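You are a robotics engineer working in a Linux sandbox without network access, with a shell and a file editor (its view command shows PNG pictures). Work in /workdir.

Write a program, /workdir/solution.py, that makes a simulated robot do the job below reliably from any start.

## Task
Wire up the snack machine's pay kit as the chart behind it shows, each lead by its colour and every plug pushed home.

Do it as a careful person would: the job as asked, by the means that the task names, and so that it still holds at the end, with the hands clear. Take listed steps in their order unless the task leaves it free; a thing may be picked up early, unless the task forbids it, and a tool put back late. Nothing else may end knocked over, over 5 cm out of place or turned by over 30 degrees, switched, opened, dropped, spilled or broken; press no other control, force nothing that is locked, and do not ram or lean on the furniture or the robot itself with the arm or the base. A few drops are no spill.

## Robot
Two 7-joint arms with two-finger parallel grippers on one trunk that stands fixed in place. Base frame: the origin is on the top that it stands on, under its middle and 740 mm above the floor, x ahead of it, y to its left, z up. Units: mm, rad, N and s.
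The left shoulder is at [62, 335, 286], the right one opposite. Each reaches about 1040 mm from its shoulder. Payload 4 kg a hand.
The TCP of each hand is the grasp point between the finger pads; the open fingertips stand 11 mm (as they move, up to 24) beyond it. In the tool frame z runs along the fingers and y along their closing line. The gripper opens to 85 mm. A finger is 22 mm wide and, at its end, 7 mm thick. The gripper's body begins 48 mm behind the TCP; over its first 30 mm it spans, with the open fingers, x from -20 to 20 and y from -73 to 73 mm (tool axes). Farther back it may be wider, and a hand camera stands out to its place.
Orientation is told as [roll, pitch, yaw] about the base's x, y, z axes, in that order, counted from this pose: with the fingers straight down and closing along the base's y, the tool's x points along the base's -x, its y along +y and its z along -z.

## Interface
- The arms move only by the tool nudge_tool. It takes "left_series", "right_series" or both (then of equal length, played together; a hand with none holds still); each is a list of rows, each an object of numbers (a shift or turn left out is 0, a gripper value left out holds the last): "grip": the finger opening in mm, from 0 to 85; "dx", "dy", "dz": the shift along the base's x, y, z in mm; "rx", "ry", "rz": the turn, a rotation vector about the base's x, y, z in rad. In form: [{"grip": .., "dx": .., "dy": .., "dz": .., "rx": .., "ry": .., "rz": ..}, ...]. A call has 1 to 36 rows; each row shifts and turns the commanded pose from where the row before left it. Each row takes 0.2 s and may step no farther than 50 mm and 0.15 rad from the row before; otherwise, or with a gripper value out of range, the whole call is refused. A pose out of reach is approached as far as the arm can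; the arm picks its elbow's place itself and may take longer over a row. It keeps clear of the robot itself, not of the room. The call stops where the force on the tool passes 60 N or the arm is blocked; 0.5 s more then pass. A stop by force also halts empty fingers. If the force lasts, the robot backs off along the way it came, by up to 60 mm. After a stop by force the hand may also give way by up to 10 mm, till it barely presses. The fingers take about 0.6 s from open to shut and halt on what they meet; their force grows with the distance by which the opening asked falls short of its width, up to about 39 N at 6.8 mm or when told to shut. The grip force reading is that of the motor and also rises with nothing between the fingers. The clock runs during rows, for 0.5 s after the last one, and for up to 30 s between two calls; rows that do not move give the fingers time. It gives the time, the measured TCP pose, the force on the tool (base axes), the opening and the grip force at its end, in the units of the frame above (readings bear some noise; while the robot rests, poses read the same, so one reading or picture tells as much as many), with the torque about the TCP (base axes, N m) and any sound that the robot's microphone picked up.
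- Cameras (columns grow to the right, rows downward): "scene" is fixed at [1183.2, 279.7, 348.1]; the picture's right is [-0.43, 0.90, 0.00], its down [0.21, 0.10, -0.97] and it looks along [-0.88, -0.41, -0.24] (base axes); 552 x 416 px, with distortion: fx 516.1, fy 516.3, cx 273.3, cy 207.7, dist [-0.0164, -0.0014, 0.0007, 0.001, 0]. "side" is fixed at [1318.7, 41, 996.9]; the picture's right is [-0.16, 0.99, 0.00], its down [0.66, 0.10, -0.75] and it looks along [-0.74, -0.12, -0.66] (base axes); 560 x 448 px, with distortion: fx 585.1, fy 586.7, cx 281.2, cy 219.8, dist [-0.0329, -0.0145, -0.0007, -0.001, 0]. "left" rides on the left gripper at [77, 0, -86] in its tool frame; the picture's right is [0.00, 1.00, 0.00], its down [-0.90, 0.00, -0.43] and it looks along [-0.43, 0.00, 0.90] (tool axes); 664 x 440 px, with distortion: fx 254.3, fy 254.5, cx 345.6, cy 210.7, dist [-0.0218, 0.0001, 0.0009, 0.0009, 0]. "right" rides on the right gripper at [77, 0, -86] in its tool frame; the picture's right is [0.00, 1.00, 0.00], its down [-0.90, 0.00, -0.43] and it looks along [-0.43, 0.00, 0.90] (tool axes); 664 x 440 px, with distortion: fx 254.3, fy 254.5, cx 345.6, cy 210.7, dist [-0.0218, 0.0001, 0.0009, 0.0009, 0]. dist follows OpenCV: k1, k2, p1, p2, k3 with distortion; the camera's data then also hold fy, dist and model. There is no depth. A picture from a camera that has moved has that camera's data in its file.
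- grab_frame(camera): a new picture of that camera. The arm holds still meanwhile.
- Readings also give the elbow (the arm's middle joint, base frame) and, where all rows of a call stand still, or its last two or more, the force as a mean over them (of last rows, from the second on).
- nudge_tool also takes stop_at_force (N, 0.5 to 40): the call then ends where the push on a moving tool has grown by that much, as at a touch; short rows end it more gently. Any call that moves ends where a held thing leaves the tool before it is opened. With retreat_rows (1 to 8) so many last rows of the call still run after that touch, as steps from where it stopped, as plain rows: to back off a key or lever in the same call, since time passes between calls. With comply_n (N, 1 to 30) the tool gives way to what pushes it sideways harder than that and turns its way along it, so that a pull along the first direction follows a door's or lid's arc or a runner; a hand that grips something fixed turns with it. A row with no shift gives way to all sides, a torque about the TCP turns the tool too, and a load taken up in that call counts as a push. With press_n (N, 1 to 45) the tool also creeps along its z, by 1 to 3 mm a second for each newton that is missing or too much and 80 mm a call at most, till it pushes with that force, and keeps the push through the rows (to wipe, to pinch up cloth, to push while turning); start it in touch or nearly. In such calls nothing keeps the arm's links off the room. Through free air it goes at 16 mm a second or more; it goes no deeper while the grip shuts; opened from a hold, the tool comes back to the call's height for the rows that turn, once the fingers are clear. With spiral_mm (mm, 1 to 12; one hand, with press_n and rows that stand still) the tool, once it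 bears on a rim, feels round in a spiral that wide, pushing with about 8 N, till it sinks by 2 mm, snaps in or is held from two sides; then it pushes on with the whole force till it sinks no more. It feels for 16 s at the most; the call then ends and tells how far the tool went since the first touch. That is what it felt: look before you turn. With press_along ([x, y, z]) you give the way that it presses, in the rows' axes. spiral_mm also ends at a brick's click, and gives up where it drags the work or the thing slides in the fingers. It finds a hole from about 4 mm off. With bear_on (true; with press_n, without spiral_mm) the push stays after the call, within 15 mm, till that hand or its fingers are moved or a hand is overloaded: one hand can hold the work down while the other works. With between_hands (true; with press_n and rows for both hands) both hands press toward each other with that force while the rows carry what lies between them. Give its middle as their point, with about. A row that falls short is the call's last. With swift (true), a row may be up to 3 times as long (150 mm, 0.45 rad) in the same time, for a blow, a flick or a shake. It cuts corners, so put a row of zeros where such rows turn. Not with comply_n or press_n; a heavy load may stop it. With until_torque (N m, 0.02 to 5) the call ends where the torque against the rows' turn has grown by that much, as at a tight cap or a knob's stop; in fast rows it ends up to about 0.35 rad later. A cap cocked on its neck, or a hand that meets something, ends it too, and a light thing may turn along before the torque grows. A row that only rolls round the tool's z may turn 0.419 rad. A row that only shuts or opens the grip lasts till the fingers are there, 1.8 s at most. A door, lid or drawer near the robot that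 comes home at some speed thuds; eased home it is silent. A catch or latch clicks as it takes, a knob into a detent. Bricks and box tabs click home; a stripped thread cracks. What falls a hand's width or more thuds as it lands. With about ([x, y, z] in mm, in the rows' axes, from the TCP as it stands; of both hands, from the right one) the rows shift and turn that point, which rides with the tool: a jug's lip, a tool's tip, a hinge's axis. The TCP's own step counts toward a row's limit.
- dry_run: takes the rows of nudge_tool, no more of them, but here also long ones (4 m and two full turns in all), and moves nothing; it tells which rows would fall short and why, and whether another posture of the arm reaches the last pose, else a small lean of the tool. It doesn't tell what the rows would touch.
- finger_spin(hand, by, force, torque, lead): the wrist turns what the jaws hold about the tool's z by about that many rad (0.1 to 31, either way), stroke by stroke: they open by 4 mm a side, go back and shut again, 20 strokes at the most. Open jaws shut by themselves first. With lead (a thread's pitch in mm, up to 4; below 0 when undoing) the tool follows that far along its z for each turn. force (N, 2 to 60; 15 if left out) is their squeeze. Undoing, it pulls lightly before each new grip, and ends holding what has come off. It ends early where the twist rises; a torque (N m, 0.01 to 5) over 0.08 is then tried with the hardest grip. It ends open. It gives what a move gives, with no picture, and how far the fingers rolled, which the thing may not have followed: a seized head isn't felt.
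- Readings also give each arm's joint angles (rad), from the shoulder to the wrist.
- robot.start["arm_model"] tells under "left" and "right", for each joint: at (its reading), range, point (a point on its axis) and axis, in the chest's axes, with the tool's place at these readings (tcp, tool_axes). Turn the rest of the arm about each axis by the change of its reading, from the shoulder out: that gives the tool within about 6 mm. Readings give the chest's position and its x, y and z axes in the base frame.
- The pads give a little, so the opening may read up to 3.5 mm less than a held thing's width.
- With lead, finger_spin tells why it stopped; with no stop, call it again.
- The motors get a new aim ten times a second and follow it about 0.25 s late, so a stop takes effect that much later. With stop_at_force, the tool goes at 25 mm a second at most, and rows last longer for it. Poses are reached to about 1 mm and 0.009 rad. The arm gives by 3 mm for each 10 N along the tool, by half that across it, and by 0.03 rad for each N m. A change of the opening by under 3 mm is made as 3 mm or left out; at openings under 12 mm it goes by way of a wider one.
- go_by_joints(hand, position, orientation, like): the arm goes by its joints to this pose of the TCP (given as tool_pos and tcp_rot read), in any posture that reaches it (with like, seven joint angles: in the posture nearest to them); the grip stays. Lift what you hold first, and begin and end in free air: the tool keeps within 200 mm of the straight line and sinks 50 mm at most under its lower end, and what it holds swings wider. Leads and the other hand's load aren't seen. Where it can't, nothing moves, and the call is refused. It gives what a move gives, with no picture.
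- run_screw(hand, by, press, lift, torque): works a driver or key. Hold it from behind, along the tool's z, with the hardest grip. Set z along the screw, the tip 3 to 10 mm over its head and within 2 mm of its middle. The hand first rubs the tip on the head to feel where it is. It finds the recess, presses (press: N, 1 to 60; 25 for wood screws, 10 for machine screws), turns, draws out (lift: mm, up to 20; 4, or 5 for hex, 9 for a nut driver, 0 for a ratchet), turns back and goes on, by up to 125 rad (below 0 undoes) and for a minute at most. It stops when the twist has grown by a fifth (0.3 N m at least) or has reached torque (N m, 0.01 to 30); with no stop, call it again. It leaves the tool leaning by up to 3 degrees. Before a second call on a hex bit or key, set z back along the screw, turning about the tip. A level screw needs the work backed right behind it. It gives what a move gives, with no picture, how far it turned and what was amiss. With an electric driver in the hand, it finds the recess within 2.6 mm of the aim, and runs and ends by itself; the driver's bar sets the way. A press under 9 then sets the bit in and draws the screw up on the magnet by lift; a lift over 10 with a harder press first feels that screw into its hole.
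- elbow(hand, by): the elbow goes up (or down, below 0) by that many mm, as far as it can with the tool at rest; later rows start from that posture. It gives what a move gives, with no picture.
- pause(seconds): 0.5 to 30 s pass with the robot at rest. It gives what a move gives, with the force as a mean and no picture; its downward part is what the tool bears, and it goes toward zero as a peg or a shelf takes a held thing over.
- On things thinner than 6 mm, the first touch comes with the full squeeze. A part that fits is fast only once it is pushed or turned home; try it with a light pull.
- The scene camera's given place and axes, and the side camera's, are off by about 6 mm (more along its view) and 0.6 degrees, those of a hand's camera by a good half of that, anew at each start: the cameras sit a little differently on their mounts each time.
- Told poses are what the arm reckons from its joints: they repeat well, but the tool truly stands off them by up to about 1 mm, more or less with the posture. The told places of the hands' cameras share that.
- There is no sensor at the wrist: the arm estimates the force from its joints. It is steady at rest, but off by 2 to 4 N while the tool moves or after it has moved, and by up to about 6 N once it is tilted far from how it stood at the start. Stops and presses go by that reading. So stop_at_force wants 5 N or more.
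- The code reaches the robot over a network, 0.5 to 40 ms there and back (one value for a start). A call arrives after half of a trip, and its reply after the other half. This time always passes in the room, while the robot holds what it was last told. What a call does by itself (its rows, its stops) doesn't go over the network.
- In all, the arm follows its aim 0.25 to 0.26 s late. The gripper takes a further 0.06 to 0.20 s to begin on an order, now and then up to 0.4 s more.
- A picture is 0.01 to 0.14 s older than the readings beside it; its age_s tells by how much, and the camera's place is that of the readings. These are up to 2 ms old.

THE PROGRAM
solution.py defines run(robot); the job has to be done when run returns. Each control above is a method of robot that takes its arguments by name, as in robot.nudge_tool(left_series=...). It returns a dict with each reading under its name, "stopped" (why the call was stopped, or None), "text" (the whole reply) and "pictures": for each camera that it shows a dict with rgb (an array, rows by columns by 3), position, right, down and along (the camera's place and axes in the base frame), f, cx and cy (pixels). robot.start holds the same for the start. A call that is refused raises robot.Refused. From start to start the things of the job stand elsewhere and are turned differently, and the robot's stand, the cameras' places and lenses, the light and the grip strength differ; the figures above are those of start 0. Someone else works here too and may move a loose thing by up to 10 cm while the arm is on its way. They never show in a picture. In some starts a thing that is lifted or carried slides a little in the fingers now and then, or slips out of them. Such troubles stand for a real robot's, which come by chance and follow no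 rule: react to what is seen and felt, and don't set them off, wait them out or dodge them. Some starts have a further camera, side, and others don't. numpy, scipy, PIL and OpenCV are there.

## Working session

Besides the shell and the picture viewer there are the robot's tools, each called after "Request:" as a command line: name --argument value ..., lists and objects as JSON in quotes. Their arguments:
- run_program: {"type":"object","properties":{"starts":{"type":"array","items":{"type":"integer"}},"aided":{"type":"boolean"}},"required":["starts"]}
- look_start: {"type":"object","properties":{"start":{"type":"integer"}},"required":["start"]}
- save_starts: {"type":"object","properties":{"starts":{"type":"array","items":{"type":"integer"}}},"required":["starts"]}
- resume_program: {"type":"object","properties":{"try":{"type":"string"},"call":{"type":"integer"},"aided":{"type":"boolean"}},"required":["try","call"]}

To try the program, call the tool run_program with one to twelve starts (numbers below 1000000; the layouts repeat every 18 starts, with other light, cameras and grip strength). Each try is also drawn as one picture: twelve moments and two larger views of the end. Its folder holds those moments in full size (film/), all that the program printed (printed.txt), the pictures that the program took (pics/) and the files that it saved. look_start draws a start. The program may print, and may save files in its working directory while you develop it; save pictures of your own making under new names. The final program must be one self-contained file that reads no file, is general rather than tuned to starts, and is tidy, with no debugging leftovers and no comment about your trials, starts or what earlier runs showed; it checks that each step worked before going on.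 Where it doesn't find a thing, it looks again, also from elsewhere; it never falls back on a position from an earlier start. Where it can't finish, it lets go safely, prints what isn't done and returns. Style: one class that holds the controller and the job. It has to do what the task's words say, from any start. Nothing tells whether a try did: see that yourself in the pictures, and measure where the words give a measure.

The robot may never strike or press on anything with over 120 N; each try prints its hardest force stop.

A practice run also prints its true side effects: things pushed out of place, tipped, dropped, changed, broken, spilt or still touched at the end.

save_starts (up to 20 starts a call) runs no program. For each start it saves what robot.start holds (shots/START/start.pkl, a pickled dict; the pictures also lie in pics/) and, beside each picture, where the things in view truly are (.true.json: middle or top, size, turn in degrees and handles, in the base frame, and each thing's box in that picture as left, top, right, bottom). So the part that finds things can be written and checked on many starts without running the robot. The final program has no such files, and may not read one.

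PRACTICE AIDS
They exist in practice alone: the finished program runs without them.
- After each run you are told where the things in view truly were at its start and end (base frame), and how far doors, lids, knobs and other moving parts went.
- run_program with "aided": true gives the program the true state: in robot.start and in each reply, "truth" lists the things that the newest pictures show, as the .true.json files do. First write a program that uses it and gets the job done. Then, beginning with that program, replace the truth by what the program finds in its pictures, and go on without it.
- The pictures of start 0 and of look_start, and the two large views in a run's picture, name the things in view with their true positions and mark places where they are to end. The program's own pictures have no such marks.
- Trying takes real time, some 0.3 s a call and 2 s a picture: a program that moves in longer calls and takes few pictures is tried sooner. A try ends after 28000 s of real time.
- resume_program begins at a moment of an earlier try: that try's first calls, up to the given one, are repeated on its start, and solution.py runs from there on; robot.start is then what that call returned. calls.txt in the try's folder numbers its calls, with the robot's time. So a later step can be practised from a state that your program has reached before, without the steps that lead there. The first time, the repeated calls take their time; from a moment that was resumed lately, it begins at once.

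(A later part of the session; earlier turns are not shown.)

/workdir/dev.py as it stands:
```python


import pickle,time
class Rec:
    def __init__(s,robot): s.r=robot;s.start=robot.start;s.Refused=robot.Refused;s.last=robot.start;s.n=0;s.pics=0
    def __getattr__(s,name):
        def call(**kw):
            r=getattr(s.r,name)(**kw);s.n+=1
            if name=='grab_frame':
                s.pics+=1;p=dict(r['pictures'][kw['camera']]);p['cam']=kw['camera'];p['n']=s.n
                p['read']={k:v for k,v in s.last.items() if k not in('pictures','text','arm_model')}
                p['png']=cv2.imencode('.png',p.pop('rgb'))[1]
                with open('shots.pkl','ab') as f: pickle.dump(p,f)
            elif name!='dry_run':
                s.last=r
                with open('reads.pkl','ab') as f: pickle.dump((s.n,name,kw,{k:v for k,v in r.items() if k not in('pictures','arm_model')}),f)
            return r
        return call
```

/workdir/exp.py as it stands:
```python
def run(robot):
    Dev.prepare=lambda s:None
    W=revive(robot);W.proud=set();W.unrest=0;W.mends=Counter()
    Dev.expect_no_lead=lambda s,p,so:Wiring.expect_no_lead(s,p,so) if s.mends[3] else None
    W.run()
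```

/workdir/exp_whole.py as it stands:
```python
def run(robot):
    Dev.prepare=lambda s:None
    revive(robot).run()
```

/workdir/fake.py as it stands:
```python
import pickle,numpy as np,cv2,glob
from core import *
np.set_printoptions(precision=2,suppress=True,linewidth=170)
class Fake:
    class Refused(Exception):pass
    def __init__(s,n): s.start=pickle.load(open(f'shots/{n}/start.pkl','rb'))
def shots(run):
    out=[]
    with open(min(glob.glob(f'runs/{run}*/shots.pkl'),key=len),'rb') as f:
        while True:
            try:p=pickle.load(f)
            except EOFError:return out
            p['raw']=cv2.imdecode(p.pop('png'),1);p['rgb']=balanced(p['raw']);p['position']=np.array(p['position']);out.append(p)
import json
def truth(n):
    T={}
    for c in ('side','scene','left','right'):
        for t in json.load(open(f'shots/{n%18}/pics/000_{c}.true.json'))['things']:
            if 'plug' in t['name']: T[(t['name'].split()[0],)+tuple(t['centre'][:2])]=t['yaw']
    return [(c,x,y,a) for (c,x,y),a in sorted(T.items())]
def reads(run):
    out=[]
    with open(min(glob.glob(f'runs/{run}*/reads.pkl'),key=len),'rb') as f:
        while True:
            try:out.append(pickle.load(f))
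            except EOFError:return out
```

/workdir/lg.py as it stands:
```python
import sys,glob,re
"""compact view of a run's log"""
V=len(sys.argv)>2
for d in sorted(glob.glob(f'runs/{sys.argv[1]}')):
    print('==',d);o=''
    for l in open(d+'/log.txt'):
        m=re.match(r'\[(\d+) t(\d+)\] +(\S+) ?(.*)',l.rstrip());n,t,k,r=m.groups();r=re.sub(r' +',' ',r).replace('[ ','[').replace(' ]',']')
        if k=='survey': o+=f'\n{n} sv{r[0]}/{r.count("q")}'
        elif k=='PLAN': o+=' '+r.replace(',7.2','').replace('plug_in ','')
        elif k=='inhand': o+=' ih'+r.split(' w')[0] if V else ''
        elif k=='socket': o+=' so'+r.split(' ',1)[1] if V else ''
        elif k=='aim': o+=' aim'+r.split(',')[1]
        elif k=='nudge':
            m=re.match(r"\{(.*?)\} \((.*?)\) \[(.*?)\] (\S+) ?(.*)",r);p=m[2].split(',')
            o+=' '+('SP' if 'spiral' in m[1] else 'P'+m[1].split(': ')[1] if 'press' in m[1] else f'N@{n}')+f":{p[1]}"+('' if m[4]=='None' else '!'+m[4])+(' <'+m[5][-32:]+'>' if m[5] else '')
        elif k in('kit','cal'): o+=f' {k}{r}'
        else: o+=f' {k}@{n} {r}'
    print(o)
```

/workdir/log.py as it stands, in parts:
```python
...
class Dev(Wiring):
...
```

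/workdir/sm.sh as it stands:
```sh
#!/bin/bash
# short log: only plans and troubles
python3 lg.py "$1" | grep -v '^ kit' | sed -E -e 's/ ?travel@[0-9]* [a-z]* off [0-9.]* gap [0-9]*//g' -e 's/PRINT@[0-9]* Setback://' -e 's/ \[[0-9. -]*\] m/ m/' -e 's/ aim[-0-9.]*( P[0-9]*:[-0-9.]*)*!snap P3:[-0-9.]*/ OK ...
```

View /workdir/v/s.png

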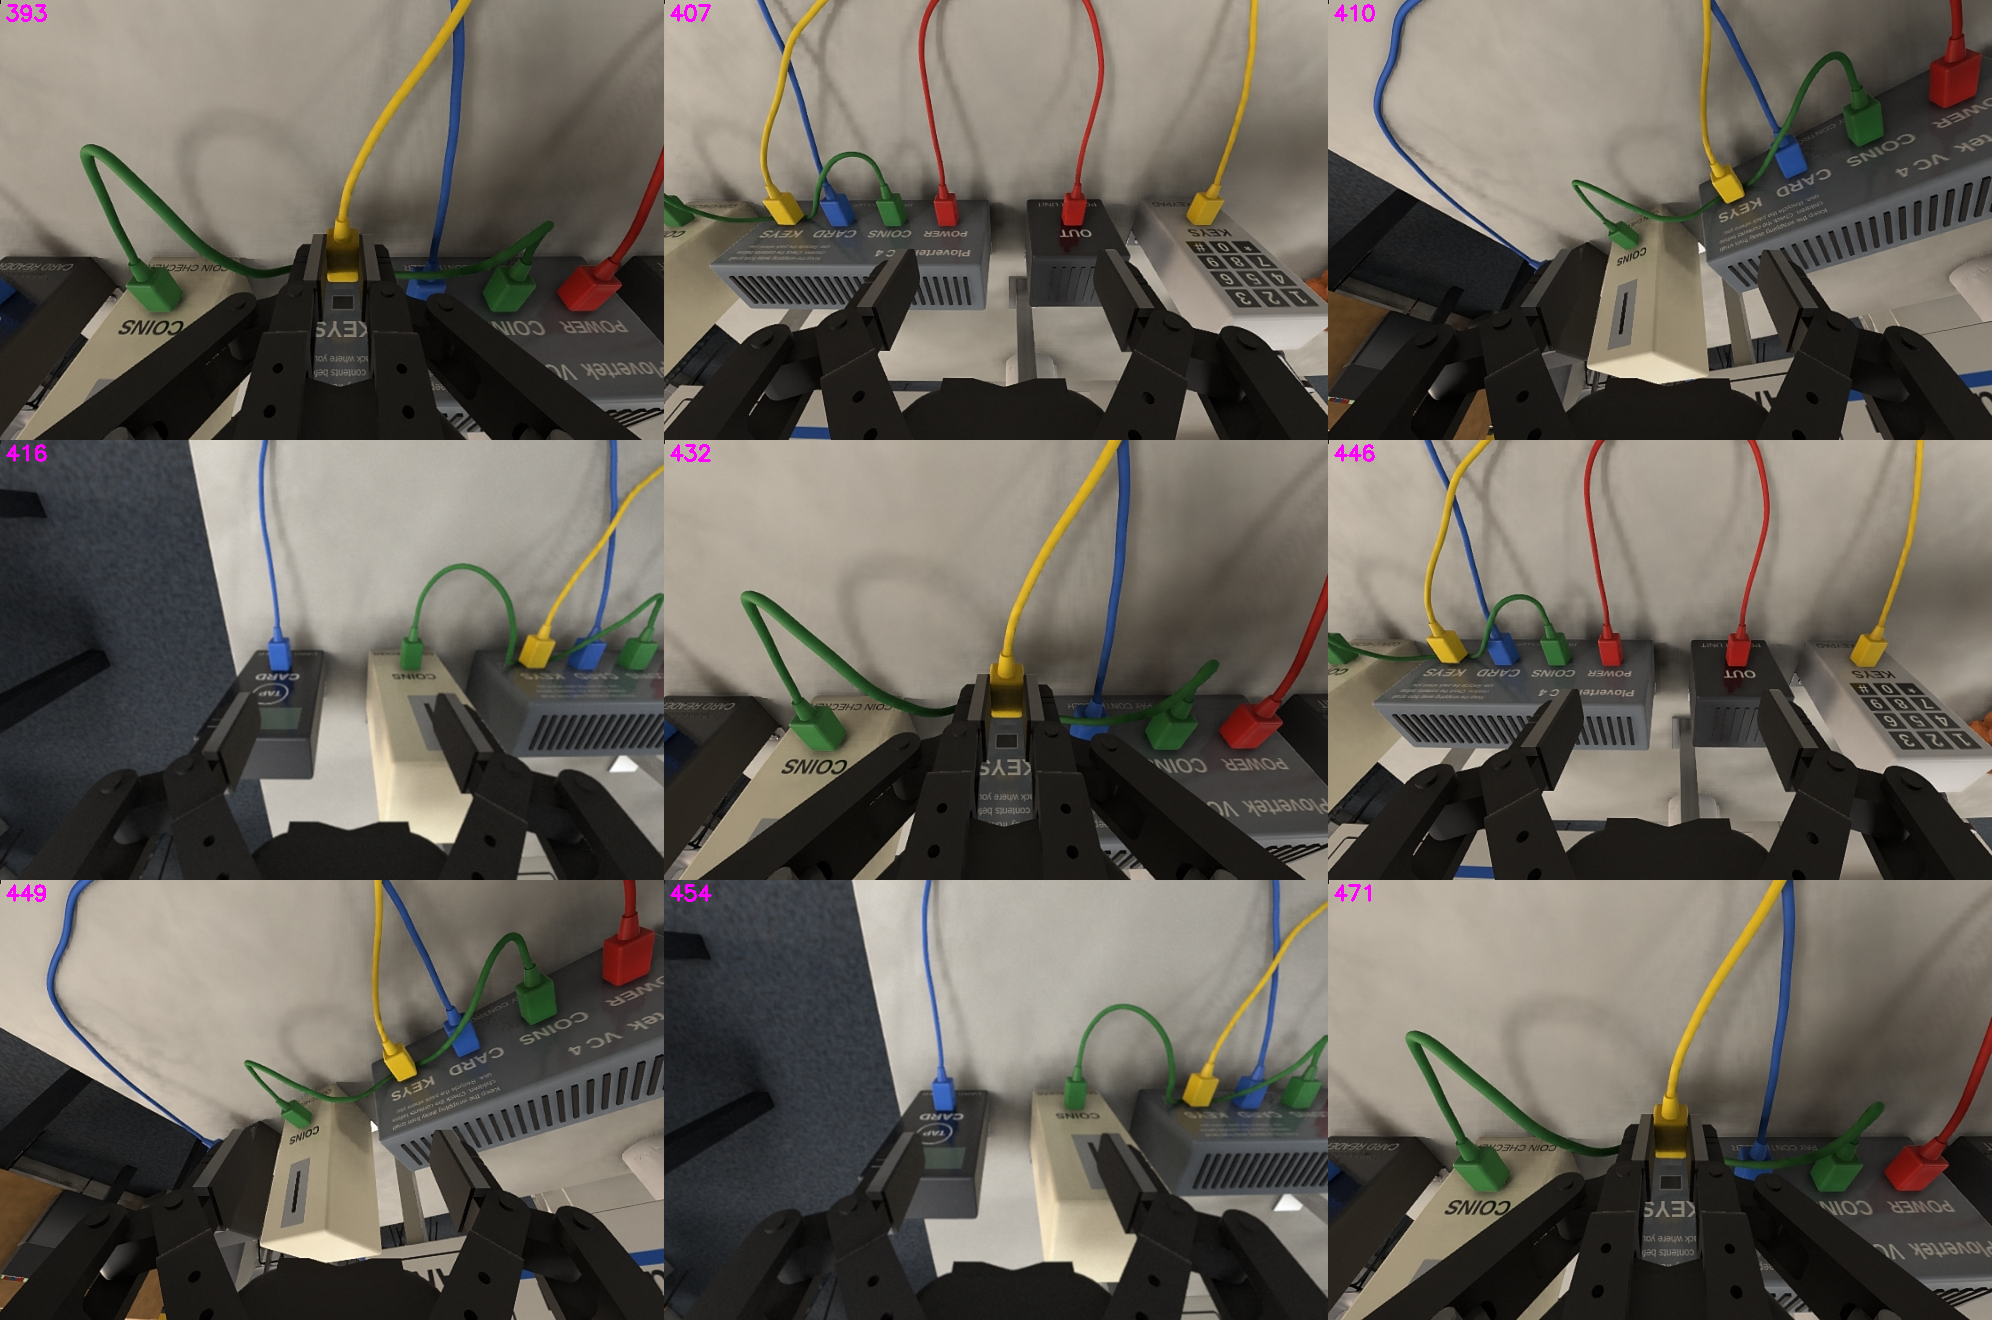

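```bash
cd /workdir && cp exp_whole.py exp.py
cp core.py core_036.py; cat > noside.py <<'EOF'
def run(robot):
    global W
    r=Rec(robot);r.start=dict(r.start,pictures={k:v for k,v in r.start['pictures'].items() if k!='side'})
    W=Dev(r);W.run()
EOF
cat core.py dev.py log.py noside.py > solution.py; python3 -c "import ast;ast.parse(open('solution.py').read())"
```

```text
(no output)
```

Request:
run_program --starts '[41,87,80,79,89,88,78,77,82,83,86,72]'

```text
start 41: the program ran to its end; ended at 903 s after 522 calls; force stops 0; side effects: none; picture: runs/036_start41/film.png
truly, at the start (base frame, mm): red lead middle [451.0, -57.0, 3.0]; red plug middle [325.0, -88.0, 8.0], turned 71.0 degrees; red plug middle [369.0, 44.0, 8.0], turned 71.0 degrees; yellow lead middle [595.0, -122.0, -8.0]; yellow plug middle [391.0, -167.0, 8.0], turned 58.0 degrees; yellow plug middle [546.0, 76.0, 8.0], turned 62.0 degrees; green lead middle [766.0, 103.0, 4.0]; green plug middle [701.0, 218.0, 8.0], turned 62.0 degrees; green plug middle [634.0, 95.0, 8.0], turned 61.0 degrees; blue lead middle [652.0, 123.0, 3.0]; blue plug middle [656.0, 328.0, 8.0], turned 42.0 degrees; blue plug middle [448.0, 140.0, 8.0], turned 42.0 degrees
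truly, at the end (base frame, mm): red lead middle [445.0, -4.0, 19.0]; red plug middle [328.0, 33.0, 40.0], turned 45.0 degrees; red plug middle [409.0, 114.0, 40.0], turned 45.0 degrees; yellow lead middle [474.0, -9.0, 14.0]; yellow plug middle [242.0, -50.0, 40.0], turned 45.0 degrees; yellow plug middle [514.0, 222.0, 40.0], turned 45.0 degrees; green lead middle [592.0, 153.0, 24.0]; green plug middle [595.0, 303.0, 40.0], turned 45.0 degrees; green plug middle [443.0, 151.0, 40.0], turned 45.0 degrees; blue lead middle [658.0, 164.0, 13.0]; blue plug middle [681.0, 386.0, 40.0], turned 45.0 degrees; blue plug middle [480.0, 185.0, 40.0], turned 45.0 degrees
Setback: the yellow plug did not go home.
All eight plugs are home.

start 87: the program ran to its end; ended at 2373 s after 1284 calls; force stops 0; side effects: none; picture: runs/036_start87/film.png
truly, at the start (base frame, mm): red lead middle [535.0, -136.0, 5.0]; red plug middle [420.0, -72.0, 8.0], turned 29.0 degrees; red plug middle [543.0, -6.0, 8.0], turned 28.0 degrees; yellow lead middle [471.0, -107.0, 3.0]; yellow plug middle [278.0, -30.0, 8.0], turned 26.0 degrees; yellow plug middle [532.0, 88.0, 8.0], turned 26.0 degrees; green lead middle [696.0, 79.0, 3.0]; green plug middle [736.0, 200.0, 8.0], turned 10.0 degrees; green plug middle [599.0, 175.0, 8.0], turned 10.0 degrees; blue lead middle [804.0, 110.0, -2.0]; blue plug middle [735.0, 302.0, 8.0], turned 63.0 degrees; blue plug middle [607.0, 53.0, 8.0], turned 63.0 degrees
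truly, at the end (base frame, mm): red lead middle [446.0, -2.0, 17.0]; red plug middle [328.0, 33.0, 40.0], turned 45.0 degrees; red plug middle [409.0, 114.0, 40.0], turned 45.0 degrees; yellow lead middle [486.0, 23.0, 18.0]; yellow plug middle [242.0, -50.0, 40.0], turned 45.0 degrees; yellow plug middle [515.0, 220.0, 40.0], turned 43.0 degrees; green lead middle [614.0, 133.0, 17.0]; green plug middle [595.0, 302.0, 40.0], turned 44.0 degrees; green plug middle [487.0, 5.0, 9.0], turned 119.0 degrees; blue lead middle [702.0, 200.0, 13.0]; blue plug middle [682.0, 387.0, 40.0], turned 47.0 degrees; blue plug middle [540.0, 133.0, 9.0], turned 70.0 degrees
Setback: the blue plug is no longer where it was seen.
Setback: the blue plug did not go home.
Setback: the left arm met something: with a link.
Setback: the right arm met something: stopped in row 4 (right hand): the force on the tool changed by as much as was asked; the commanded pose now lies on the row's line, as far along as the tool got.
Setback: the right arm met something: stopped in row 2 (right hand): the force on the tool changed by as much as was asked; the commanded pose now lies on the row's line, as far along as the tool got.
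Setback: no loose plug is seen within reach.
Setback: the fingers closed to 15.3 mm, not on what they were meant to.
Setback: the fingers closed to 15.3 mm, not on what they were meant to.
Setback: the fingers closed to 15.3 mm, not on what they were meant to.
Setback: another lead lies over the blue plug.
Setback: the fingers closed to 15.3 mm, not on what they were meant to.
Setback: the blue plug does not sit right in the fingers.
Setback: the fingers closed to 15.3 mm, not on what they were meant to.
Setback: the fingers closed to 15.5 mm, not on what they were meant to.
Setback: the fingers closed to 15.5 mm, not on what they were meant to.
Setback: the fingers closed to 15.5 mm, not on what they were meant to.
Setback: the fingers closed to 15.5 mm, not on what they were meant to.
Setback: the fingers closed to 18.3 mm, not on what they were meant to.
Setback: the fingers closed to 0.0 mm, not on what they were meant to.
Setback: the fingers closed to 15.5 mm, not on what they were meant to.
Setback: the fingers closed to 14.8 mm, not on what they were meant to.
Setback: the fingers closed to 15.5 mm, not on what they were meant to.
Not done: no plug is home in COINS, CARD.

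start 80: the program ran to its end; ended at 819 s after 473 calls; force stops 0; side effects: none; picture: runs/036_start80/film.png
truly, at the start (base frame, mm): red lead middle [500.0, -73.0, 3.0]; red plug middle [380.0, -123.0, 8.0], turned 80.0 degrees; red plug middle [403.0, 15.0, 8.0], turned 80.0 degrees; yellow lead middle [543.0, -103.0, 3.0]; yellow plug middle [354.0, -190.0, 8.0], turned 71.0 degrees; yellow plug middle [444.0, 75.0, 8.0], turned 73.0 degrees; green lead middle [701.0, 98.0, 3.0]; green plug middle [637.0, 214.0, 8.0], turned 61.0 degrees; green plug middle [570.0, 91.0, 8.0], turned 62.0 degrees; blue lead middle [676.0, 104.0, 4.0]; blue plug middle [715.0, 306.0, 8.0], turned 29.0 degrees; blue plug middle [478.0, 159.0, 8.0], turned 37.0 degrees
truly, at the end (base frame, mm): red lead middle [445.0, -4.0, 19.0]; red plug middle [328.0, 33.0, 40.0], turned 45.0 degrees; red plug middle [409.0, 114.0, 40.0], turned 46.0 degrees; yellow lead middle [477.0, -5.0, 13.0]; yellow plug middle [242.0, -50.0, 40.0], turned 46.0 degrees; yellow plug middle [514.0, 222.0, 40.0], turned 45.0 degrees; green lead middle [591.0, 155.0, 20.0]; green plug middle [595.0, 303.0, 40.0], turned 45.0 degrees; green plug middle [443.0, 151.0, 40.0], turned 46.0 degrees; blue lead middle [677.0, 176.0, 13.0]; blue plug middle [681.0, 386.0, 40.0], turned 45.0 degrees; blue plug middle [480.0, 185.0, 40.0], turned 45.0 degrees
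Setback: the yellow plug did not go home.
All eight plugs are home.

start 79: the program ran to its end; ended at 543 s after 319 calls; force stops 0; side effects: none; picture: runs/036_start79/film.png
truly, at the start (base frame, mm): red lead middle [473.0, -49.0, 3.0]; red plug middle [344.0, -29.0, 8.0], turned 49.0 degrees; red plug middle [436.0, 77.0, 8.0], turned 49.0 degrees; yellow lead middle [517.0, -113.0, 3.0]; yellow plug middle [334.0, -94.0, 8.0], turned 48.0 degrees; yellow plug middle [523.0, 112.0, 8.0], turned 48.0 degrees; green lead middle [716.0, 204.0, 3.0]; green plug middle [641.0, 313.0, 8.0], turned 67.0 degrees; green plug middle [586.0, 185.0, 8.0], turned 67.0 degrees; blue lead middle [783.0, 80.0, -5.0]; blue plug middle [759.0, 282.0, 8.0], turned 50.0 degrees; blue plug middle [579.0, 68.0, 8.0], turned 50.0 degrees
truly, at the end (base frame, mm): red lead middle [445.0, -3.0, 19.0]; red plug middle [328.0, 33.0, 40.0], turned 46.0 degrees; red plug middle [409.0, 114.0, 40.0], turned 45.0 degrees; yellow lead middle [457.0, -25.0, 14.0]; yellow plug middle [242.0, -50.0, 40.0], turned 45.0 degrees; yellow plug middle [514.0, 222.0, 40.0], turned 45.0 degrees; green lead middle [591.0, 154.0, 18.0]; green plug middle [595.0, 303.0, 40.0], turned 45.0 degrees; green plug middle [443.0, 151.0, 40.0], turned 45.0 degrees; blue lead middle [690.0, 186.0, 13.0]; blue plug middle [681.0, 386.0, 40.0], turned 45.0 degrees; blue plug middle [480.0, 185.0, 40.0], turned 45.0 degrees
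All eight plugs are home.

start 89: the program ran to its end; ended at 615 s after 356 calls; force stops 0; side effects: none; picture: runs/036_start89/film.png
truly, at the start (base frame, mm): red lead middle [560.0, -122.0, 5.0]; red plug middle [430.0, -110.0, 8.0], turned 56.0 degrees; red plug middle [513.0, -1.0, 8.0], turned 52.0 degrees; yellow lead middle [473.0, -146.0, 3.0]; yellow plug middle [282.0, -52.0, 8.0], turned 25.0 degrees; yellow plug middle [544.0, 46.0, 8.0], turned 21.0 degrees; green lead middle [692.0, 155.0, 3.0]; green plug middle [681.0, 286.0, 8.0], turned 37.0 degrees; green plug middle [569.0, 203.0, 8.0], turned 37.0 degrees; blue lead middle [723.0, 147.0, 3.0]; blue plug middle [711.0, 352.0, 8.0], turned 47.0 degrees; blue plug middle [518.0, 149.0, 8.0], turned 47.0 degrees
truly, at the end (base frame, mm): red lead middle [445.0, -4.0, 19.0]; red plug middle [328.0, 33.0, 40.0], turned 45.0 degrees; red plug middle [409.0, 114.0, 40.0], turned 45.0 degrees; yellow lead middle [471.0, -13.0, 14.0]; yellow plug middle [242.0, -50.0, 40.0], turned 45.0 degrees; yellow plug middle [514.0, 222.0, 40.0], turned 45.0 degrees; green lead middle [591.0, 154.0, 20.0]; green plug middle [595.0, 303.0, 40.0], turned 45.0 degrees; green plug middle [443.0, 151.0, 40.0], turned 46.0 degrees; blue lead middle [674.0, 173.0, 13.0]; blue plug middle [681.0, 386.0, 40.0], turned 45.0 degrees; blue plug middle [480.0, 185.0, 40.0], turned 45.0 degrees
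All eight plugs are home.

start 88: the program ran to its end; ended at 700 s after 404 calls; force stops 0; side effects: none; picture: runs/036_start88/film.png
truly, at the start (base frame, mm): red lead middle [555.0, -81.0, 4.0]; red plug middle [460.0, 10.0, 8.0], turned 14.0 degrees; red plug middle [597.0, 43.0, 8.0], turned 14.0 degrees; yellow lead middle [534.0, -161.0, -4.0]; yellow plug middle [328.0, -155.0, 8.0], turned 46.0 degrees; yellow plug middle [524.0, 44.0, 8.0], turned 45.0 degrees; green lead middle [703.0, 120.0, 3.0]; green plug middle [704.0, 252.0, 8.0], turned 32.0 degrees; green plug middle [584.0, 179.0, 8.0], turned 32.0 degrees; blue lead middle [776.0, 127.0, 3.0]; blue plug middle [772.0, 332.0, 8.0], turned 44.0 degrees; blue plug middle [571.0, 137.0, 8.0], turned 44.0 degrees
truly, at the end (base frame, mm): red lead middle [445.0, -3.0, 19.0]; red plug middle [328.0, 33.0, 40.0], turned 45.0 degrees; red plug middle [409.0, 115.0, 40.0], turned 46.0 degrees; yellow lead middle [472.0, -12.0, 14.0]; yellow plug middle [242.0, -50.0, 40.0], turned 46.0 degrees; yellow plug middle [514.0, 222.0, 40.0], turned 45.0 degrees; green lead middle [592.0, 154.0, 20.0]; green plug middle [595.0, 303.0, 40.0], turned 45.0 degrees; green plug middle [443.0, 151.0, 40.0], turned 46.0 degrees; blue lead middle [678.0, 176.0, 13.0]; blue plug middle [681.0, 386.0, 40.0], turned 45.0 degrees; blue plug middle [480.0, 185.0, 40.0], turned 45.0 degrees
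All eight plugs are home.

start 78: the program ran to its end; ended at 685 s after 388 calls; force stops 0; side effects: none; picture: runs/036_start78/film.png
truly, at the start (base frame, mm): red lead middle [568.0, -88.0, 3.0]; red plug middle [440.0, -114.0, 8.0], turned 69.0 degrees; red plug middle [490.0, 17.0, 8.0], turned 69.0 degrees; yellow lead middle [593.0, -134.0, -10.0]; yellow plug middle [392.0, -175.0, 8.0], turned 56.0 degrees; yellow plug middle [540.0, 63.0, 8.0], turned 58.0 degrees; green lead middle [754.0, 173.0, 3.0]; green plug middle [694.0, 291.0, 8.0], turned 59.0 degrees; green plug middle [622.0, 171.0, 8.0], turned 59.0 degrees; blue lead middle [776.0, 170.0, 3.0]; blue plug middle [696.0, 358.0, 8.0], turned 66.0 degrees; blue plug middle [582.0, 102.0, 8.0], turned 66.0 degrees
truly, at the end (base frame, mm): red lead middle [445.0, -3.0, 19.0]; red plug middle [328.0, 33.0, 40.0], turned 46.0 degrees; red plug middle [409.0, 114.0, 40.0], turned 46.0 degrees; yellow lead middle [473.0, -11.0, 14.0]; yellow plug middle [242.0, -50.0, 40.0], turned 46.0 degrees; yellow plug middle [514.0, 222.0, 40.0], turned 45.0 degrees; green lead middle [593.0, 154.0, 24.0]; green plug middle [595.0, 303.0, 40.0], turned 45.0 degrees; green plug middle [443.0, 151.0, 40.0], turned 45.0 degrees; blue lead middle [672.0, 171.0, 13.0]; blue plug middle [681.0, 386.0, 40.0], turned 45.0 degrees; blue plug middle [480.0, 185.0, 40.0], turned 45.0 degrees
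All eight plugs are home.

start 77: the program ran to its end; ended at 786 s after 434 calls; force stops 0; side effects: none; picture: runs/036_start77/film.png
truly, at the start (base frame, mm): red lead middle [451.0, -57.0, 3.0]; red plug middle [325.0, -88.0, 8.0], turned 71.0 degrees; red plug middle [369.0, 44.0, 8.0], turned 71.0 degrees; yellow lead middle [595.0, -122.0, -8.0]; yellow plug middle [391.0, -167.0, 8.0], turned 58.0 degrees; yellow plug middle [546.0, 76.0, 8.0], turned 62.0 degrees; green lead middle [766.0, 103.0, 4.0]; green plug middle [701.0, 218.0, 8.0], turned 62.0 degrees; green plug middle [634.0, 95.0, 8.0], turned 61.0 degrees; blue lead middle [652.0, 123.0, 3.0]; blue plug middle [656.0, 328.0, 8.0], turned 42.0 degrees; blue plug middle [448.0, 140.0, 8.0], turned 42.0 degrees
truly, at the end (base frame, mm): red lead middle [445.0, -4.0, 18.0]; red plug middle [328.0, 33.0, 39.0], turned 46.0 degrees; red plug middle [409.0, 114.0, 40.0], turned 45.0 degrees; yellow lead middle [476.0, -8.0, 14.0]; yellow plug middle [242.0, -50.0, 40.0], turned 46.0 degrees; yellow plug middle [514.0, 222.0, 40.0], turned 45.0 degrees; green lead middle [593.0, 154.0, 24.0]; green plug middle [595.0, 303.0, 40.0], turned 45.0 degrees; green plug middle [443.0, 151.0, 40.0], turned 45.0 degrees; blue lead middle [676.0, 174.0, 13.0]; blue plug middle [681.0, 386.0, 40.0], turned 45.0 degrees; blue plug middle [480.0, 185.0, 40.0], turned 45.0 degrees
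Setback: the left arm met something: stopped in row 3 (left hand): the force on the tool changed by as much as was asked; the commanded pose now lies on the row's line, as far along as the tool got.
Setback: the right arm met something: stopped in row 1 (right hand): the force on the tool changed by as much as was asked; the commanded pose now lies on the row's line, as far along as the tool got.
Setback: the left arm met something: with a link.
All eight plugs are home.

start 82: the program ran to its end; ended at 760 s after 431 calls; force stops 0; side effects: none; picture: runs/036_start82/film.png
truly, at the start (base frame, mm): red lead middle [250.0, -191.0, 3.0]; red plug middle [130.0, -138.0, 8.0], turned 34.0 degrees; red plug middle [247.0, -60.0, 8.0], turned 34.0 degrees; yellow lead middle [392.0, -249.0, 3.0]; yellow plug middle [189.0, -284.0, 8.0], turned 57.0 degrees; yellow plug middle [341.0, -49.0, 8.0], turned 57.0 degrees; green lead middle [584.0, -93.0, 3.0]; green plug middle [518.0, 21.0, 8.0], turned 62.0 degrees; green plug middle [453.0, -103.0, 8.0], turned 62.0 degrees; blue lead middle [576.0, -32.0, 3.0]; blue plug middle [640.0, 163.0, 8.0], turned 22.0 degrees; blue plug middle [381.0, 57.0, 8.0], turned 22.0 degrees
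truly, at the end (base frame, mm): red lead middle [304.0, -144.0, 19.0]; red plug middle [186.0, -108.0, 40.0], turned 45.0 degrees; red plug middle [268.0, -27.0, 40.0], turned 46.0 degrees; yellow lead middle [330.0, -154.0, 14.0]; yellow plug middle [100.0, -192.0, 40.0], turned 45.0 degrees; yellow plug middle [373.0, 80.0, 40.0], turned 45.0 degrees; green lead middle [450.0, 14.0, 19.0]; green plug middle [454.0, 161.0, 40.0], turned 45.0 degrees; green plug middle [302.0, 10.0, 40.0], turned 46.0 degrees; blue lead middle [549.0, 37.0, 13.0]; blue plug middle [540.0, 245.0, 40.0], turned 45.0 degrees; blue plug middle [338.0, 43.0, 40.0], turned 45.0 degrees
Setback: the blue plug does not sit right in the fingers.
Setback: the red plug does not sit right in the fingers.
All eight plugs are home.

start 83: the program ran to its end; ended at 634 s after 361 calls; force stops 0; side effects: none; picture: runs/036_start83/film.png
truly, at the start (base frame, mm): red lead middle [315.0, -220.0, 3.0]; red plug middle [185.0, -210.0, 8.0], turned 53.0 degrees; red plug middle [269.0, -98.0, 8.0], turned 53.0 degrees; yellow lead middle [304.0, -276.0, 3.0]; yellow plug middle [104.0, -224.0, 8.0], turned 33.0 degrees; yellow plug middle [340.0, -72.0, 8.0], turned 33.0 degrees; green lead middle [468.0, 2.0, 3.0]; green plug middle [412.0, 120.0, 8.0], turned 56.0 degrees; green plug middle [334.0, 3.0, 8.0], turned 56.0 degrees; blue lead middle [646.0, -61.0, -6.0]; blue plug middle [617.0, 140.0, 8.0], turned 51.0 degrees; blue plug middle [442.0, -78.0, 8.0], turned 51.0 degrees
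truly, at the end (base frame, mm): red lead middle [303.0, -145.0, 19.0]; red plug middle [186.0, -108.0, 40.0], turned 45.0 degrees; red plug middle [268.0, -27.0, 40.0], turned 45.0 degrees; yellow lead middle [329.0, -153.0, 14.0]; yellow plug middle [100.0, -192.0, 40.0], turned 45.0 degrees; yellow plug middle [372.0, 80.0, 40.0], turned 45.0 degrees; green lead middle [452.0, 15.0, 19.0]; green plug middle [454.0, 162.0, 40.0], turned 45.0 degrees; green plug middle [302.0, 10.0, 40.0], turned 45.0 degrees; blue lead middle [549.0, 46.0, 14.0]; blue plug middle [540.0, 245.0, 40.0], turned 45.0 degrees; blue plug middle [338.0, 44.0, 40.0], turned 45.0 degrees
All eight plugs are home.

start 86: the program ran to its end; ended at 564 s after 322 calls; force stops 0; side effects: none; picture: runs/036_start86/film.png
truly, at the start (base frame, mm): red lead middle [387.0, -112.0, 3.0]; red plug middle [257.0, -107.0, 8.0], turned 56.0 degrees; red plug middle [336.0, 8.0, 8.0], turned 56.0 degrees; yellow lead middle [405.0, -275.0, -2.0]; yellow plug middle [199.0, -265.0, 8.0], turned 45.0 degrees; yellow plug middle [399.0, -68.0, 8.0], turned 45.0 degrees; green lead middle [648.0, -19.0, 4.0]; green plug middle [562.0, 84.0, 8.0], turned 71.0 degrees; green plug middle [520.0, -50.0, 8.0], turned 71.0 degrees; blue lead middle [625.0, 3.0, 3.0]; blue plug middle [627.0, 205.0, 8.0], turned 42.0 degrees; blue plug middle [418.0, 18.0, 8.0], turned 42.0 degrees
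truly, at the end (base frame, mm): red lead middle [303.0, -145.0, 19.0]; red plug middle [186.0, -108.0, 40.0], turned 46.0 degrees; red plug middle [267.0, -27.0, 40.0], turned 45.0 degrees; yellow lead middle [331.0, -153.0, 13.0]; yellow plug middle [100.0, -192.0, 40.0], turned 45.0 degrees; yellow plug middle [373.0, 80.0, 40.0], turned 45.0 degrees; green lead middle [458.0, 22.0, 21.0]; green plug middle [454.0, 162.0, 40.0], turned 46.0 degrees; green plug middle [302.0, 10.0, 40.0], turned 46.0 degrees; blue lead middle [487.0, 14.0, 17.0]; blue plug middle [540.0, 245.0, 40.0], turned 44.0 degrees; blue plug middle [338.0, 44.0, 40.0], turned 45.0 degrees
All eight plugs are home.

start 72: the program ran to its end; ended at 616 s after 351 calls; force stops 0; side effects: none; picture: runs/036_start72/film.png
truly, at the start (base frame, mm): red lead middle [354.0, -280.0, 5.0]; red plug middle [245.0, -209.0, 8.0], turned 25.0 degrees; red plug middle [372.0, -150.0, 8.0], turned 24.0 degrees; yellow lead middle [345.0, -260.0, 3.0]; yellow plug middle [154.0, -187.0, 8.0], turned 28.0 degrees; yellow plug middle [410.0, -59.0, 8.0], turned 23.0 degrees; green lead middle [631.0, -60.0, 3.0]; green plug middle [580.0, 63.0, 8.0], turned 53.0 degrees; green plug middle [501.0, -52.0, 8.0], turned 55.0 degrees; blue lead middle [529.0, -24.0, 3.0]; blue plug middle [526.0, 181.0, 8.0], turned 44.0 degrees; blue plug middle [324.0, -14.0, 8.0], turned 42.0 degrees
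truly, at the end (base frame, mm): red lead middle [303.0, -146.0, 19.0]; red plug middle [186.0, -108.0, 40.0], turned 45.0 degrees; red plug middle [267.0, -27.0, 40.0], turned 45.0 degrees; yellow lead middle [333.0, -150.0, 15.0]; yellow plug middle [100.0, -192.0, 40.0], turned 45.0 degrees; yellow plug middle [372.0, 80.0, 40.0], turned 45.0 degrees; green lead middle [452.0, 12.0, 25.0]; green plug middle [454.0, 162.0, 40.0], turned 45.0 degrees; green plug middle [302.0, 10.0, 40.0], turned 45.0 degrees; blue lead middle [526.0, 27.0, 13.0]; blue plug middle [540.0, 245.0, 40.0], turned 45.0 degrees; blue plug middle [339.0, 44.0, 40.0], turned 46.0 degrees
Setback: the left arm met something: stopped in row 4 (left hand): the held thing left the tool; the commanded pose is now the measured one.
All eight plugs are home.
```

```bash
cd /workdir; ./sm.sh 036_start87 330
```

```text
== runs/036_start87
54 yellow (-269,-23,-19) -> -310 R m31 OK
90 blue (290,-110,18) -> 310 REL L m-11 spot(180,-90,-0) h0.0/0.2 
113 blue (173,-89,-44) -> 310 L m-2 RECOVER@117   the blue plug is no longer where it was seen.
128 blue (179,-91,23) -> 310 L m-10 aim-13.8 P10:-18.9 P16:-17.3 P22:-16.7 P28:-15.3 P3:-14.9 P10:-18.2 P16:-17.9 P22:-17.7 P28:-12.7 P3:-12.9 P10:-16.1 P16:-16.1 P22:-15.0 P28:-3.4 P3:-5.9 P10:-2.9 P16:-3.0 P22:-3.6 P28:-3.8 P3:-12.2 P10:-2.9 P16:-3.5 P22:-2.8 P28:-3.3 P3:-12.7 P10:-2.9 P16:-3.0 P22:-3.8 P28:-3.1 P3:-11.9 P10:-
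217 blue (183,-107,40) -> 310 REL L m31 spot(150,-65,-0) 
240 blue (152,-62,23) -> 310 L m-10 P18:-71.7 P3:-71.5 FLAT@252 -0.4 LEANT@255  allow a turn about the tool's z of: [2.618, -4.189] the left upper arm leant on something, up to 5 N chest position: [0, -0, 285.7] chest axes: [[1, 0, 0.0], [0, 1, 0.0], [0, 0, 1.0]] RECOVER@255   the left arm met something: with a link.
275 red (-199,-154,-16) -> -190 R m37 OK
310 red (-61,-189,-40) -> -75 R m37 OK
344 blue (153,-63,36) -> 310 L m-2 P18:-72.2 P3:-71.7 FLAT@355 -0.4 OK
383 yellow (-3,-123,-18) -> 75 REL R m38 spot(-30,-160,-0) h1.5/0.1 
410 blue (24,-197,17) -> 25 R m26 h0.1/0.0 OK
448 yellow (-27,-161,-1) -> 75 REL R m47 spot(-30,-200,-0) h0.8/0.0 
472 green (103,-105,-47) -> -25 R m34 OK
503 yellow (-33,-200,-5) -> 75 R m14 OK
536 green (221,-185,-61) -> 190 REL R m-142 spot(0,-65,-0) h0.0/1.0 
557 green (1,-64,24) -> 190 pull R None m-243 at(-36,-70,25,-128)[49.63 6.11 0.] COV N@567:-61.2 <): the force on the tool changed> RECOVER@567  N@569:-62.9!pop  the right arm met something: stopped in row 4 (right hand): the force on the tool changed by as much as was asked; the commanded pose now lies on the row's line, as far
610 green (58,-59,-23) -> -25 pull R None m-117 at(40,-102,24,67)[-36.92 -33.72 0.] h0.3/0.0 COV N@620:-106.9 <): the force on the tool changed> RECOVER@620   the right arm met something: stopped in row 2 (right hand): the force on the tool changed by as much as was asked; the commanded pose now lies on the row's line, as far al
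648 green (46,-61,-23) -> 190 pull L None m-100 at(27,-104,24,-113)[-47.72 -14.94 0.] COV 
671 green (2,-74,-19) -> 190 L m-7 OK
702 NOPLAN@702   no loose plug is seen within reach.
710 blue (-55,-19,16) -> 25 pull R None m-45 at(-31,-58,24,-53)[71.87 -96.09 0.] COV 
725 blue (-10,-121,62) -> 25 R m30 RECOVER@734   the fingers closed to 15.3 mm, not on what they were meant to.
739 blue (-9,-121,64) -> 25 pull R None m-48 at(81,-260,26,-40)[49.3 8.33 0.] 
752 blue (0,-148,78) -> 25 R m28 RECOVER@761   the fingers closed to 15.3 mm, not on what they were meant to.
772 blue (1,-149,79) -> 25 pull R None m-48 at(135,-262,26,-18)[27.25 41.92 0.] 
789 blue (-0,-149,79) -> 25 R m28 RECOVER@796   the fingers closed to 15.3 mm, not on what they were meant to.
804 blue (4,-150,76) -> 25 pull R None m-61 at(152,-271,25,12)[37.2 70.83 0.] 
820 blue (2,-158,83) -> 25 R m15 BACK@824 False RECOVER@824   another lead lies over the blue plug.
828 blue (3,-156,84) -> 25 pull R None m-88 at(163,-272,26,-169)[3.64 49.87 0.] 
843 blue (3,-153,72) -> 25 R m25 RECOVER@850   the fingers closed to 15.3 mm, not on what they were meant to.
856 blue (4,-155,70) -> 25 pull R None m-91 at(73,-235,26,-47)[49.91 2.94 0.] 
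872 blue (48,-151,12) -> 25 R m19 RECOVER@887   the blue plug does not sit right in the fingers.
902 blue (35,-101,-7) -> 25 R m34 RECOVER@911   the fingers closed to 15.3 mm, not on what they were meant to. seated@934 proud []
940 blue (34,-97,-10) -> 25 pull R None m-48 at(14,-149,26,49)[-49.99 0.73 0.] 
956 blue (-13,-99,-1) -> 25 R m35 RECOVER@962   the fingers closed to 15.5 mm, not on what they were meant to.
970 blue (-14,-99,-1) -> 25 pull R None m-113 at(97,-176,26,150)[45.32 21.13 0.] 
984 blue (-10,-84,27) -> 25 L m11 RECOVER@994   the fingers closed to 15.5 mm, not on what they were meant to.
999 blue (-8,-84,24) -> 25 pull R None m-55 at(-0,-128,24,-72)[44.6 -22.61 0.] 
1017 blue (13,-102,20) -> 25 R m28 RECOVER@1026   the fingers closed to 15.5 mm, not on what they were meant to.
1032 blue (11,-102,20) -> 25 pull R None m-83 at(26,-146,24,-96)[-49.36 -7.95 0.] 
1046 blue (-34,-100,22) -> 25 R m35 RECOVER@1052   the fingers closed to 15.5 mm, not on what they were meant to.
1057 blue (-35,-98,22) -> 25 pull L None m-67 at(-39,-187,26,133)[70.54 37.74 0.] 
1077 blue (-33,-87,46) -> 25 R m35 BACK@1081 True RECOVER@1086   the fingers closed to 18.3 mm, not on what they were meant to.
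1092 blue (-35,-88,45) -> 25 pull R None m-59 at(16,-129,24,126)[45.74 -20.19 0.] RECOVER@1100   the fingers closed to 0.0 mm, not on what they were meant to. seated@1124 proud []
1142 blue (-31,-84,44) -> 25 R m35 BACK@1145 True RECOVER@1150   the fingers closed to 15.5 mm, not on what they were meant to.
1175 blue (-31,-86,45) -> 25 pull L None m-81 at(-6,-124,24,132)[49.95 -2.29 0.] 
1199 blue (-1,-89,53) -> 25 L m12 RECOVER@1208   the fingers closed to 14.8 mm, not on what they were meant to.
1215 blue (-0,-85,54) -> 25 pull R None m-55 at(24,-121,24,-83)[6.01 -49.64 0.] 
1247 blue (-26,-107,59) -> 25 L m2 BACK@1254 True RECOVER@1259   the fingers closed to 15.5 mm, not on what they were meant to.
1269 blue (-25,-107,58) -> 25 pull R None m-58 at(10,-144,26,95)[49.84 -3.94 0.] PRINT@1284 Not done: no plug is home in COINS, CARD.
```

```bash
cd /workdir && ./sm.sh 036_start77 260;  ./sm.sh 036_start41 200 | grep -B3 -A3 "P28.*P28"; grep LEANT runs/036_*/log.txt | cut -c1-330
```

```text
== runs/036_start77
43 red (-278,-98,28) -> -190 R m37 OK
71 yellow (-286,-201,14) -> -310 R m34 OK
100 green (215,-153,145) -> 190 pull L None m-111 at(221,-137,26,-127)[-111.36 44.72 0.] N@107:-137.8 <): the force on the tool changed> RECOVER@107   the left arm met something: stopped in row 3 (left hand): the force on the tool changed by as much as was ask
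117 red (-164,-37,-20) -> -75 pull R None m-76 at(-191,-165,24,-57)[101.5 -64.02 0.] N@128:-170.2 <): the force on the tool changed> RECOVER@128   the right arm met something: stopped in row 1 (right hand): the force on the tool changed by as much as was asked
138 green (203,-147,19) -> 190 REL L m19 spot(120,-48,-0) 
159 green (115,-48,31) -> 190 L m-7 OK
189 red (-153,-35,35) -> -75 R m33 OK
212 green (69,-184,28) -> -25 REL L m20 spot(120,-90,-0) h2.0/0.0 
235 blue (251,-33,-14) -> 310 REL L m-4 spot(150,-48,-0) h0.0/0.1 LEANT@243 about the tool's z of: [2.793, -4.189] the left upper arm leant on something, up to 29 N chest position: [0, 0, 285.6] chest axes: [[1, 0, 0.0006], [0, 1, 0.0004], [-0.0006, -0.0004, 1
248 blue (253,-36,-3) -> 310 pull L None m-137 at(250,-97,26,-90)[0. -50. 0.] 
272 blue (253,-86,-2) -> 310 REL L m29 spot(240,-48,-0) N@282:-47.3 <): the force on the tool changed>
297 blue (241,-44,2) -> 310 L m-1 OK
328 yellow (-5,-137,15) -> 75 R m15 OK
352 blue (-31,-22,-2) -> 25 REL R m49 spot(0,-48,-0) N@362:-48.0 <): the force on the tool changed>
368 blue (-3,-46,-4) -> 25 R m36 OK
393 green (114,-86,-5) -> -25 L m4 OK seated@433 proud [] PRINT@434 All eight plugs are home.
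runs/036_start77/log.txt:[243 t476] LEANT about the tool's z of: [2.793, -4.189] the left upper arm leant on something, up to 29 N chest position: [0.1, 0.1, 285.6] chest axes: [[1.0, 0.0, 0.0006], [0.0, 1.0, 0.0004], [-0.0006, -0.0004, 1.0]]
runs/036_start77/log.txt:[244 t477] LEANT about the tool's z of: [2.793, -4.189] the left upper arm leant on something, up to 28 N chest position: [0.1, 0.1, 285.6] chest axes: [[1.0, 0.0, 0.0006], [0.0, 1.0, 0.0003], [-0.0006, -0.0003, 1.0]]
runs/036_start77/log.txt:[245 t479] LEANT  allow a turn about the tool's z of: [2.618, -4.189] the left upper arm leant on something, up to 30 N chest position: [0.2, 0.2, 285.6] chest axes: [[1.0, 0.0, 0.0], [0.0, 1.0, 0.0], [0.0, 0.0, 1.0]]
runs/036_start87/log.txt:[255 t484] LEANT  allow a turn about the tool's z of: [2.618, -4.189] the left upper arm leant on something, up to 5 N chest position: [0.1, -0.1, 285.7] chest axes: [[1.0, 0.0, 0.0], [0.0, 1.0, 0.0], [0.0, 0.0, 1.0]]
```

```bash
cd /workdir && grep -E " kit | cal " runs/036_start77/log.txt runs/036_start87/log.txt runs/036_start41/log.txt| cut -c1-120; awk -F'[][ ]' '$2>=232 && $2<=250' runs/036_start77/log.txt | cut -c1-200; sed -n '234,248p' runs/036_start77/calls.txt; echo; awk -F'[][ ]' '$2>=240 && $2<=262' runs/036_start87/log.txt | cut -c1-200;  sed -n '250,258p' runs/036_start87/calls.txt; cat gaps.py | head -30
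```

```text
runs/036_start77/log.txt:[9 t28] kit [507.02 183.59  41.87]
runs/036_start77/log.txt:[12 t34] kit [440.91 169.09  43.76]
runs/036_start77/log.txt:[17 t48] cal left [0.49 2.33 0.4 ]
runs/036_start77/log.txt:[23 t64] cal right [ 1.1  -5.58 -0.57]
runs/036_start77/log.txt:[35 t88] kit [450.58 176.27  45.26]
runs/036_start87/log.txt:[8 t21] kit [432.98 187.47  45.26]
runs/036_start87/log.txt:[11 t28] kit [441.15 178.68  43.71]
runs/036_start87/log.txt:[17 t42] cal left [ 2.09  1.65 -5.5 ]
runs/036_start87/log.txt:[29 t76] cal right [0.67 1.42 3.64]
runs/036_start87/log.txt:[42 t108] kit [450.78 176.33  44.95]
runs/036_start41/log.txt:[9 t21] kit [441.   178.47  45.07]
runs/036_start41/log.txt:[12 t28] kit [452.48 181.41  46.24]
runs/036_start41/log.txt:[17 t42] cal left [-0.08  0.   -0.17]
runs/036_start41/log.txt:[23 t56] cal right [-4.62  0.74 12.64]
runs/036_start41/log.txt:[36 t80] kit [453.79 178.67  44.67]
[235 t461] survey 1 y(-5.7,-137.8,7.2,15)q0.76 g(115.6,-88.4,7.2,-0)q0.69 b(-31.0,-22.9,7.2,-3)q0.64 b(251.9,-33.9,7.2,-14)q0.35
[235 t461] PLAN blue (251.9,-33.9,7.2,-14) -> 310 relocate left [10  0  4  3] m-4 spot(150.0,-48.0,7.2,-0) h0.0/0.1  0s
[243 t476] LEANT about the tool's z of: [2.793, -4.189] the left upper arm leant on something, up to 29 N chest position: [0.1, 0.1, 285.6] chest axes: [[1.0, 0.0, 0.0006], [0.0, 1.0, 0.0004], [-0.000
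[243 t476] RECOVER
[244 t477] LEANT about the tool's z of: [2.793, -4.189] the left upper arm leant on something, up to 28 N chest position: [0.1, 0.1, 285.6] chest axes: [[1.0, 0.0, 0.0006], [0.0, 1.0, 0.0003], [-0.000
[245 t479] LEANT  allow a turn about the tool's z of: [2.618, -4.189] the left upper arm leant on something, up to 30 N chest position: [0.2, 0.2, 285.6] chest axes: [[1.0, 0.0, 0.0], [0.0, 1.0, 0.0],
[245 t479] PRINT Setback: the left arm met something: with a link.
[248 t483] survey 1 y(-2.3,-137.6,7.2,15)q0.76 g(120.8,-99.3,7.2,1)q0.55 b(-20.0,-28.6,7.2,79)q0.57T b(253.3,-36.7,7.2,-3)q0.76
[248 t483] PLAN blue (253.3,-36.7,7.2,-3) -> 310 pull left None m-137 at(250.0,-97.5,26.5,-90)[  0. -50.   0.] h0.0/0.0  4s
234 461.3 s go_by_joints
235 461.4 s grab_frame
236 464.7 s go_by_joints
237 466.6 s go_by_joints
238 468.7 s go_by_joints
239 471.2 s go_by_joints
240 472.5 s go_by_joints
241 472.5 s grab_frame
242 474.5 s nudge_tool
243 476.5 s nudge_tool
244 477.4 s nudge_tool
245 478.8 s nudge_tool
246 481.1 s go_by_joints
247 482.6 s nudge_tool
248 482.6 s grab_frame

[240 t456] survey 2 r(-198.5,-150.6,7.2,-15)q0.77 r(-64.1,-192.0,7.2,-17)q0.76 y(-5.8,-120.3,7.2,-18)q0.68 g(103.4,-106.7,7.2,-34)q0.67 g(213.7,-191.5,7.2,-37)q0.58 b(20.0,-198.6,7.2,18)q0.72 b(152.2,
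[240 t456] PLAN blue (152.2,-62.7,7.2,23) -> 310 plug_in left [5.  0.  6.  5.8] m-10  h0.0/0.0  0s
[250 t476]   nudge {'press_n': 18} (156.0,-71.7,31.3,-68) [-1.91  4.45 18.7 ] None 
[252 t479]   nudge {'press_n': 3} (155.8,-71.5,31.5,-68) [ 1.49 -0.49  3.  ] None 
[252 t479] FLAT -0.4
[254 t483]   travel left off 0.011 gap 7
[255 t484] LEANT  allow a turn about the tool's z of: [2.618, -4.189] the left upper arm leant on something, up to 5 N chest position: [0.1, -0.1, 285.7] chest axes: [[1.0, 0.0, 0.0], [0.0, 1.0, 0.0],
[255 t484] RECOVER
[262 t493] PRINT Setback: the left arm met something: with a link.
250 475.7 s nudge_tool
251 476.6 s nudge_tool
252 478.7 s nudge_tool
253 480.0 s nudge_tool
254 482.6 s go_by_joints
255 483.5 s nudge_tool
256 484.4 s nudge_tool
257 487.1 s go_by_joints
258 487.8 s go_by_joints
from fake import *
import sys
def load(run):
    s=int(run.split('start')[1]);w=Wiring(Fake(s%18))
    with open(f'runs/{run}/state.pkl','rb') as f: n,st=pickle.load(f)
    w.__dict__.update(st);return w
if __name__=='__main__':
  run=sys.argv[1];w=load(run);a,b=map(int,sys.argv[2:4])
  for n,name,kw,r in reads(run):
    if a<=n<=b:
        h=kw.get('hand') or ('left' if 'left_series' in kw else 'right')
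        q=np.array(r[h+'_joint angles']);g=w.clearance(h,q[None],np.array(r[OTHER[h]+'_joint angles']),20)
        p=place(np.linalg.inv(w.kit),[r[h+'_tool_pos']])[0]
        print(n,name[:5],h[0],kw.get('press_n',''),'SP'*('spiral_mm' in kw),r['time'],p.round(1),q.round(3),f'{g[0][0]:.0f}','LEANT'*('leant' in r['text']))
```

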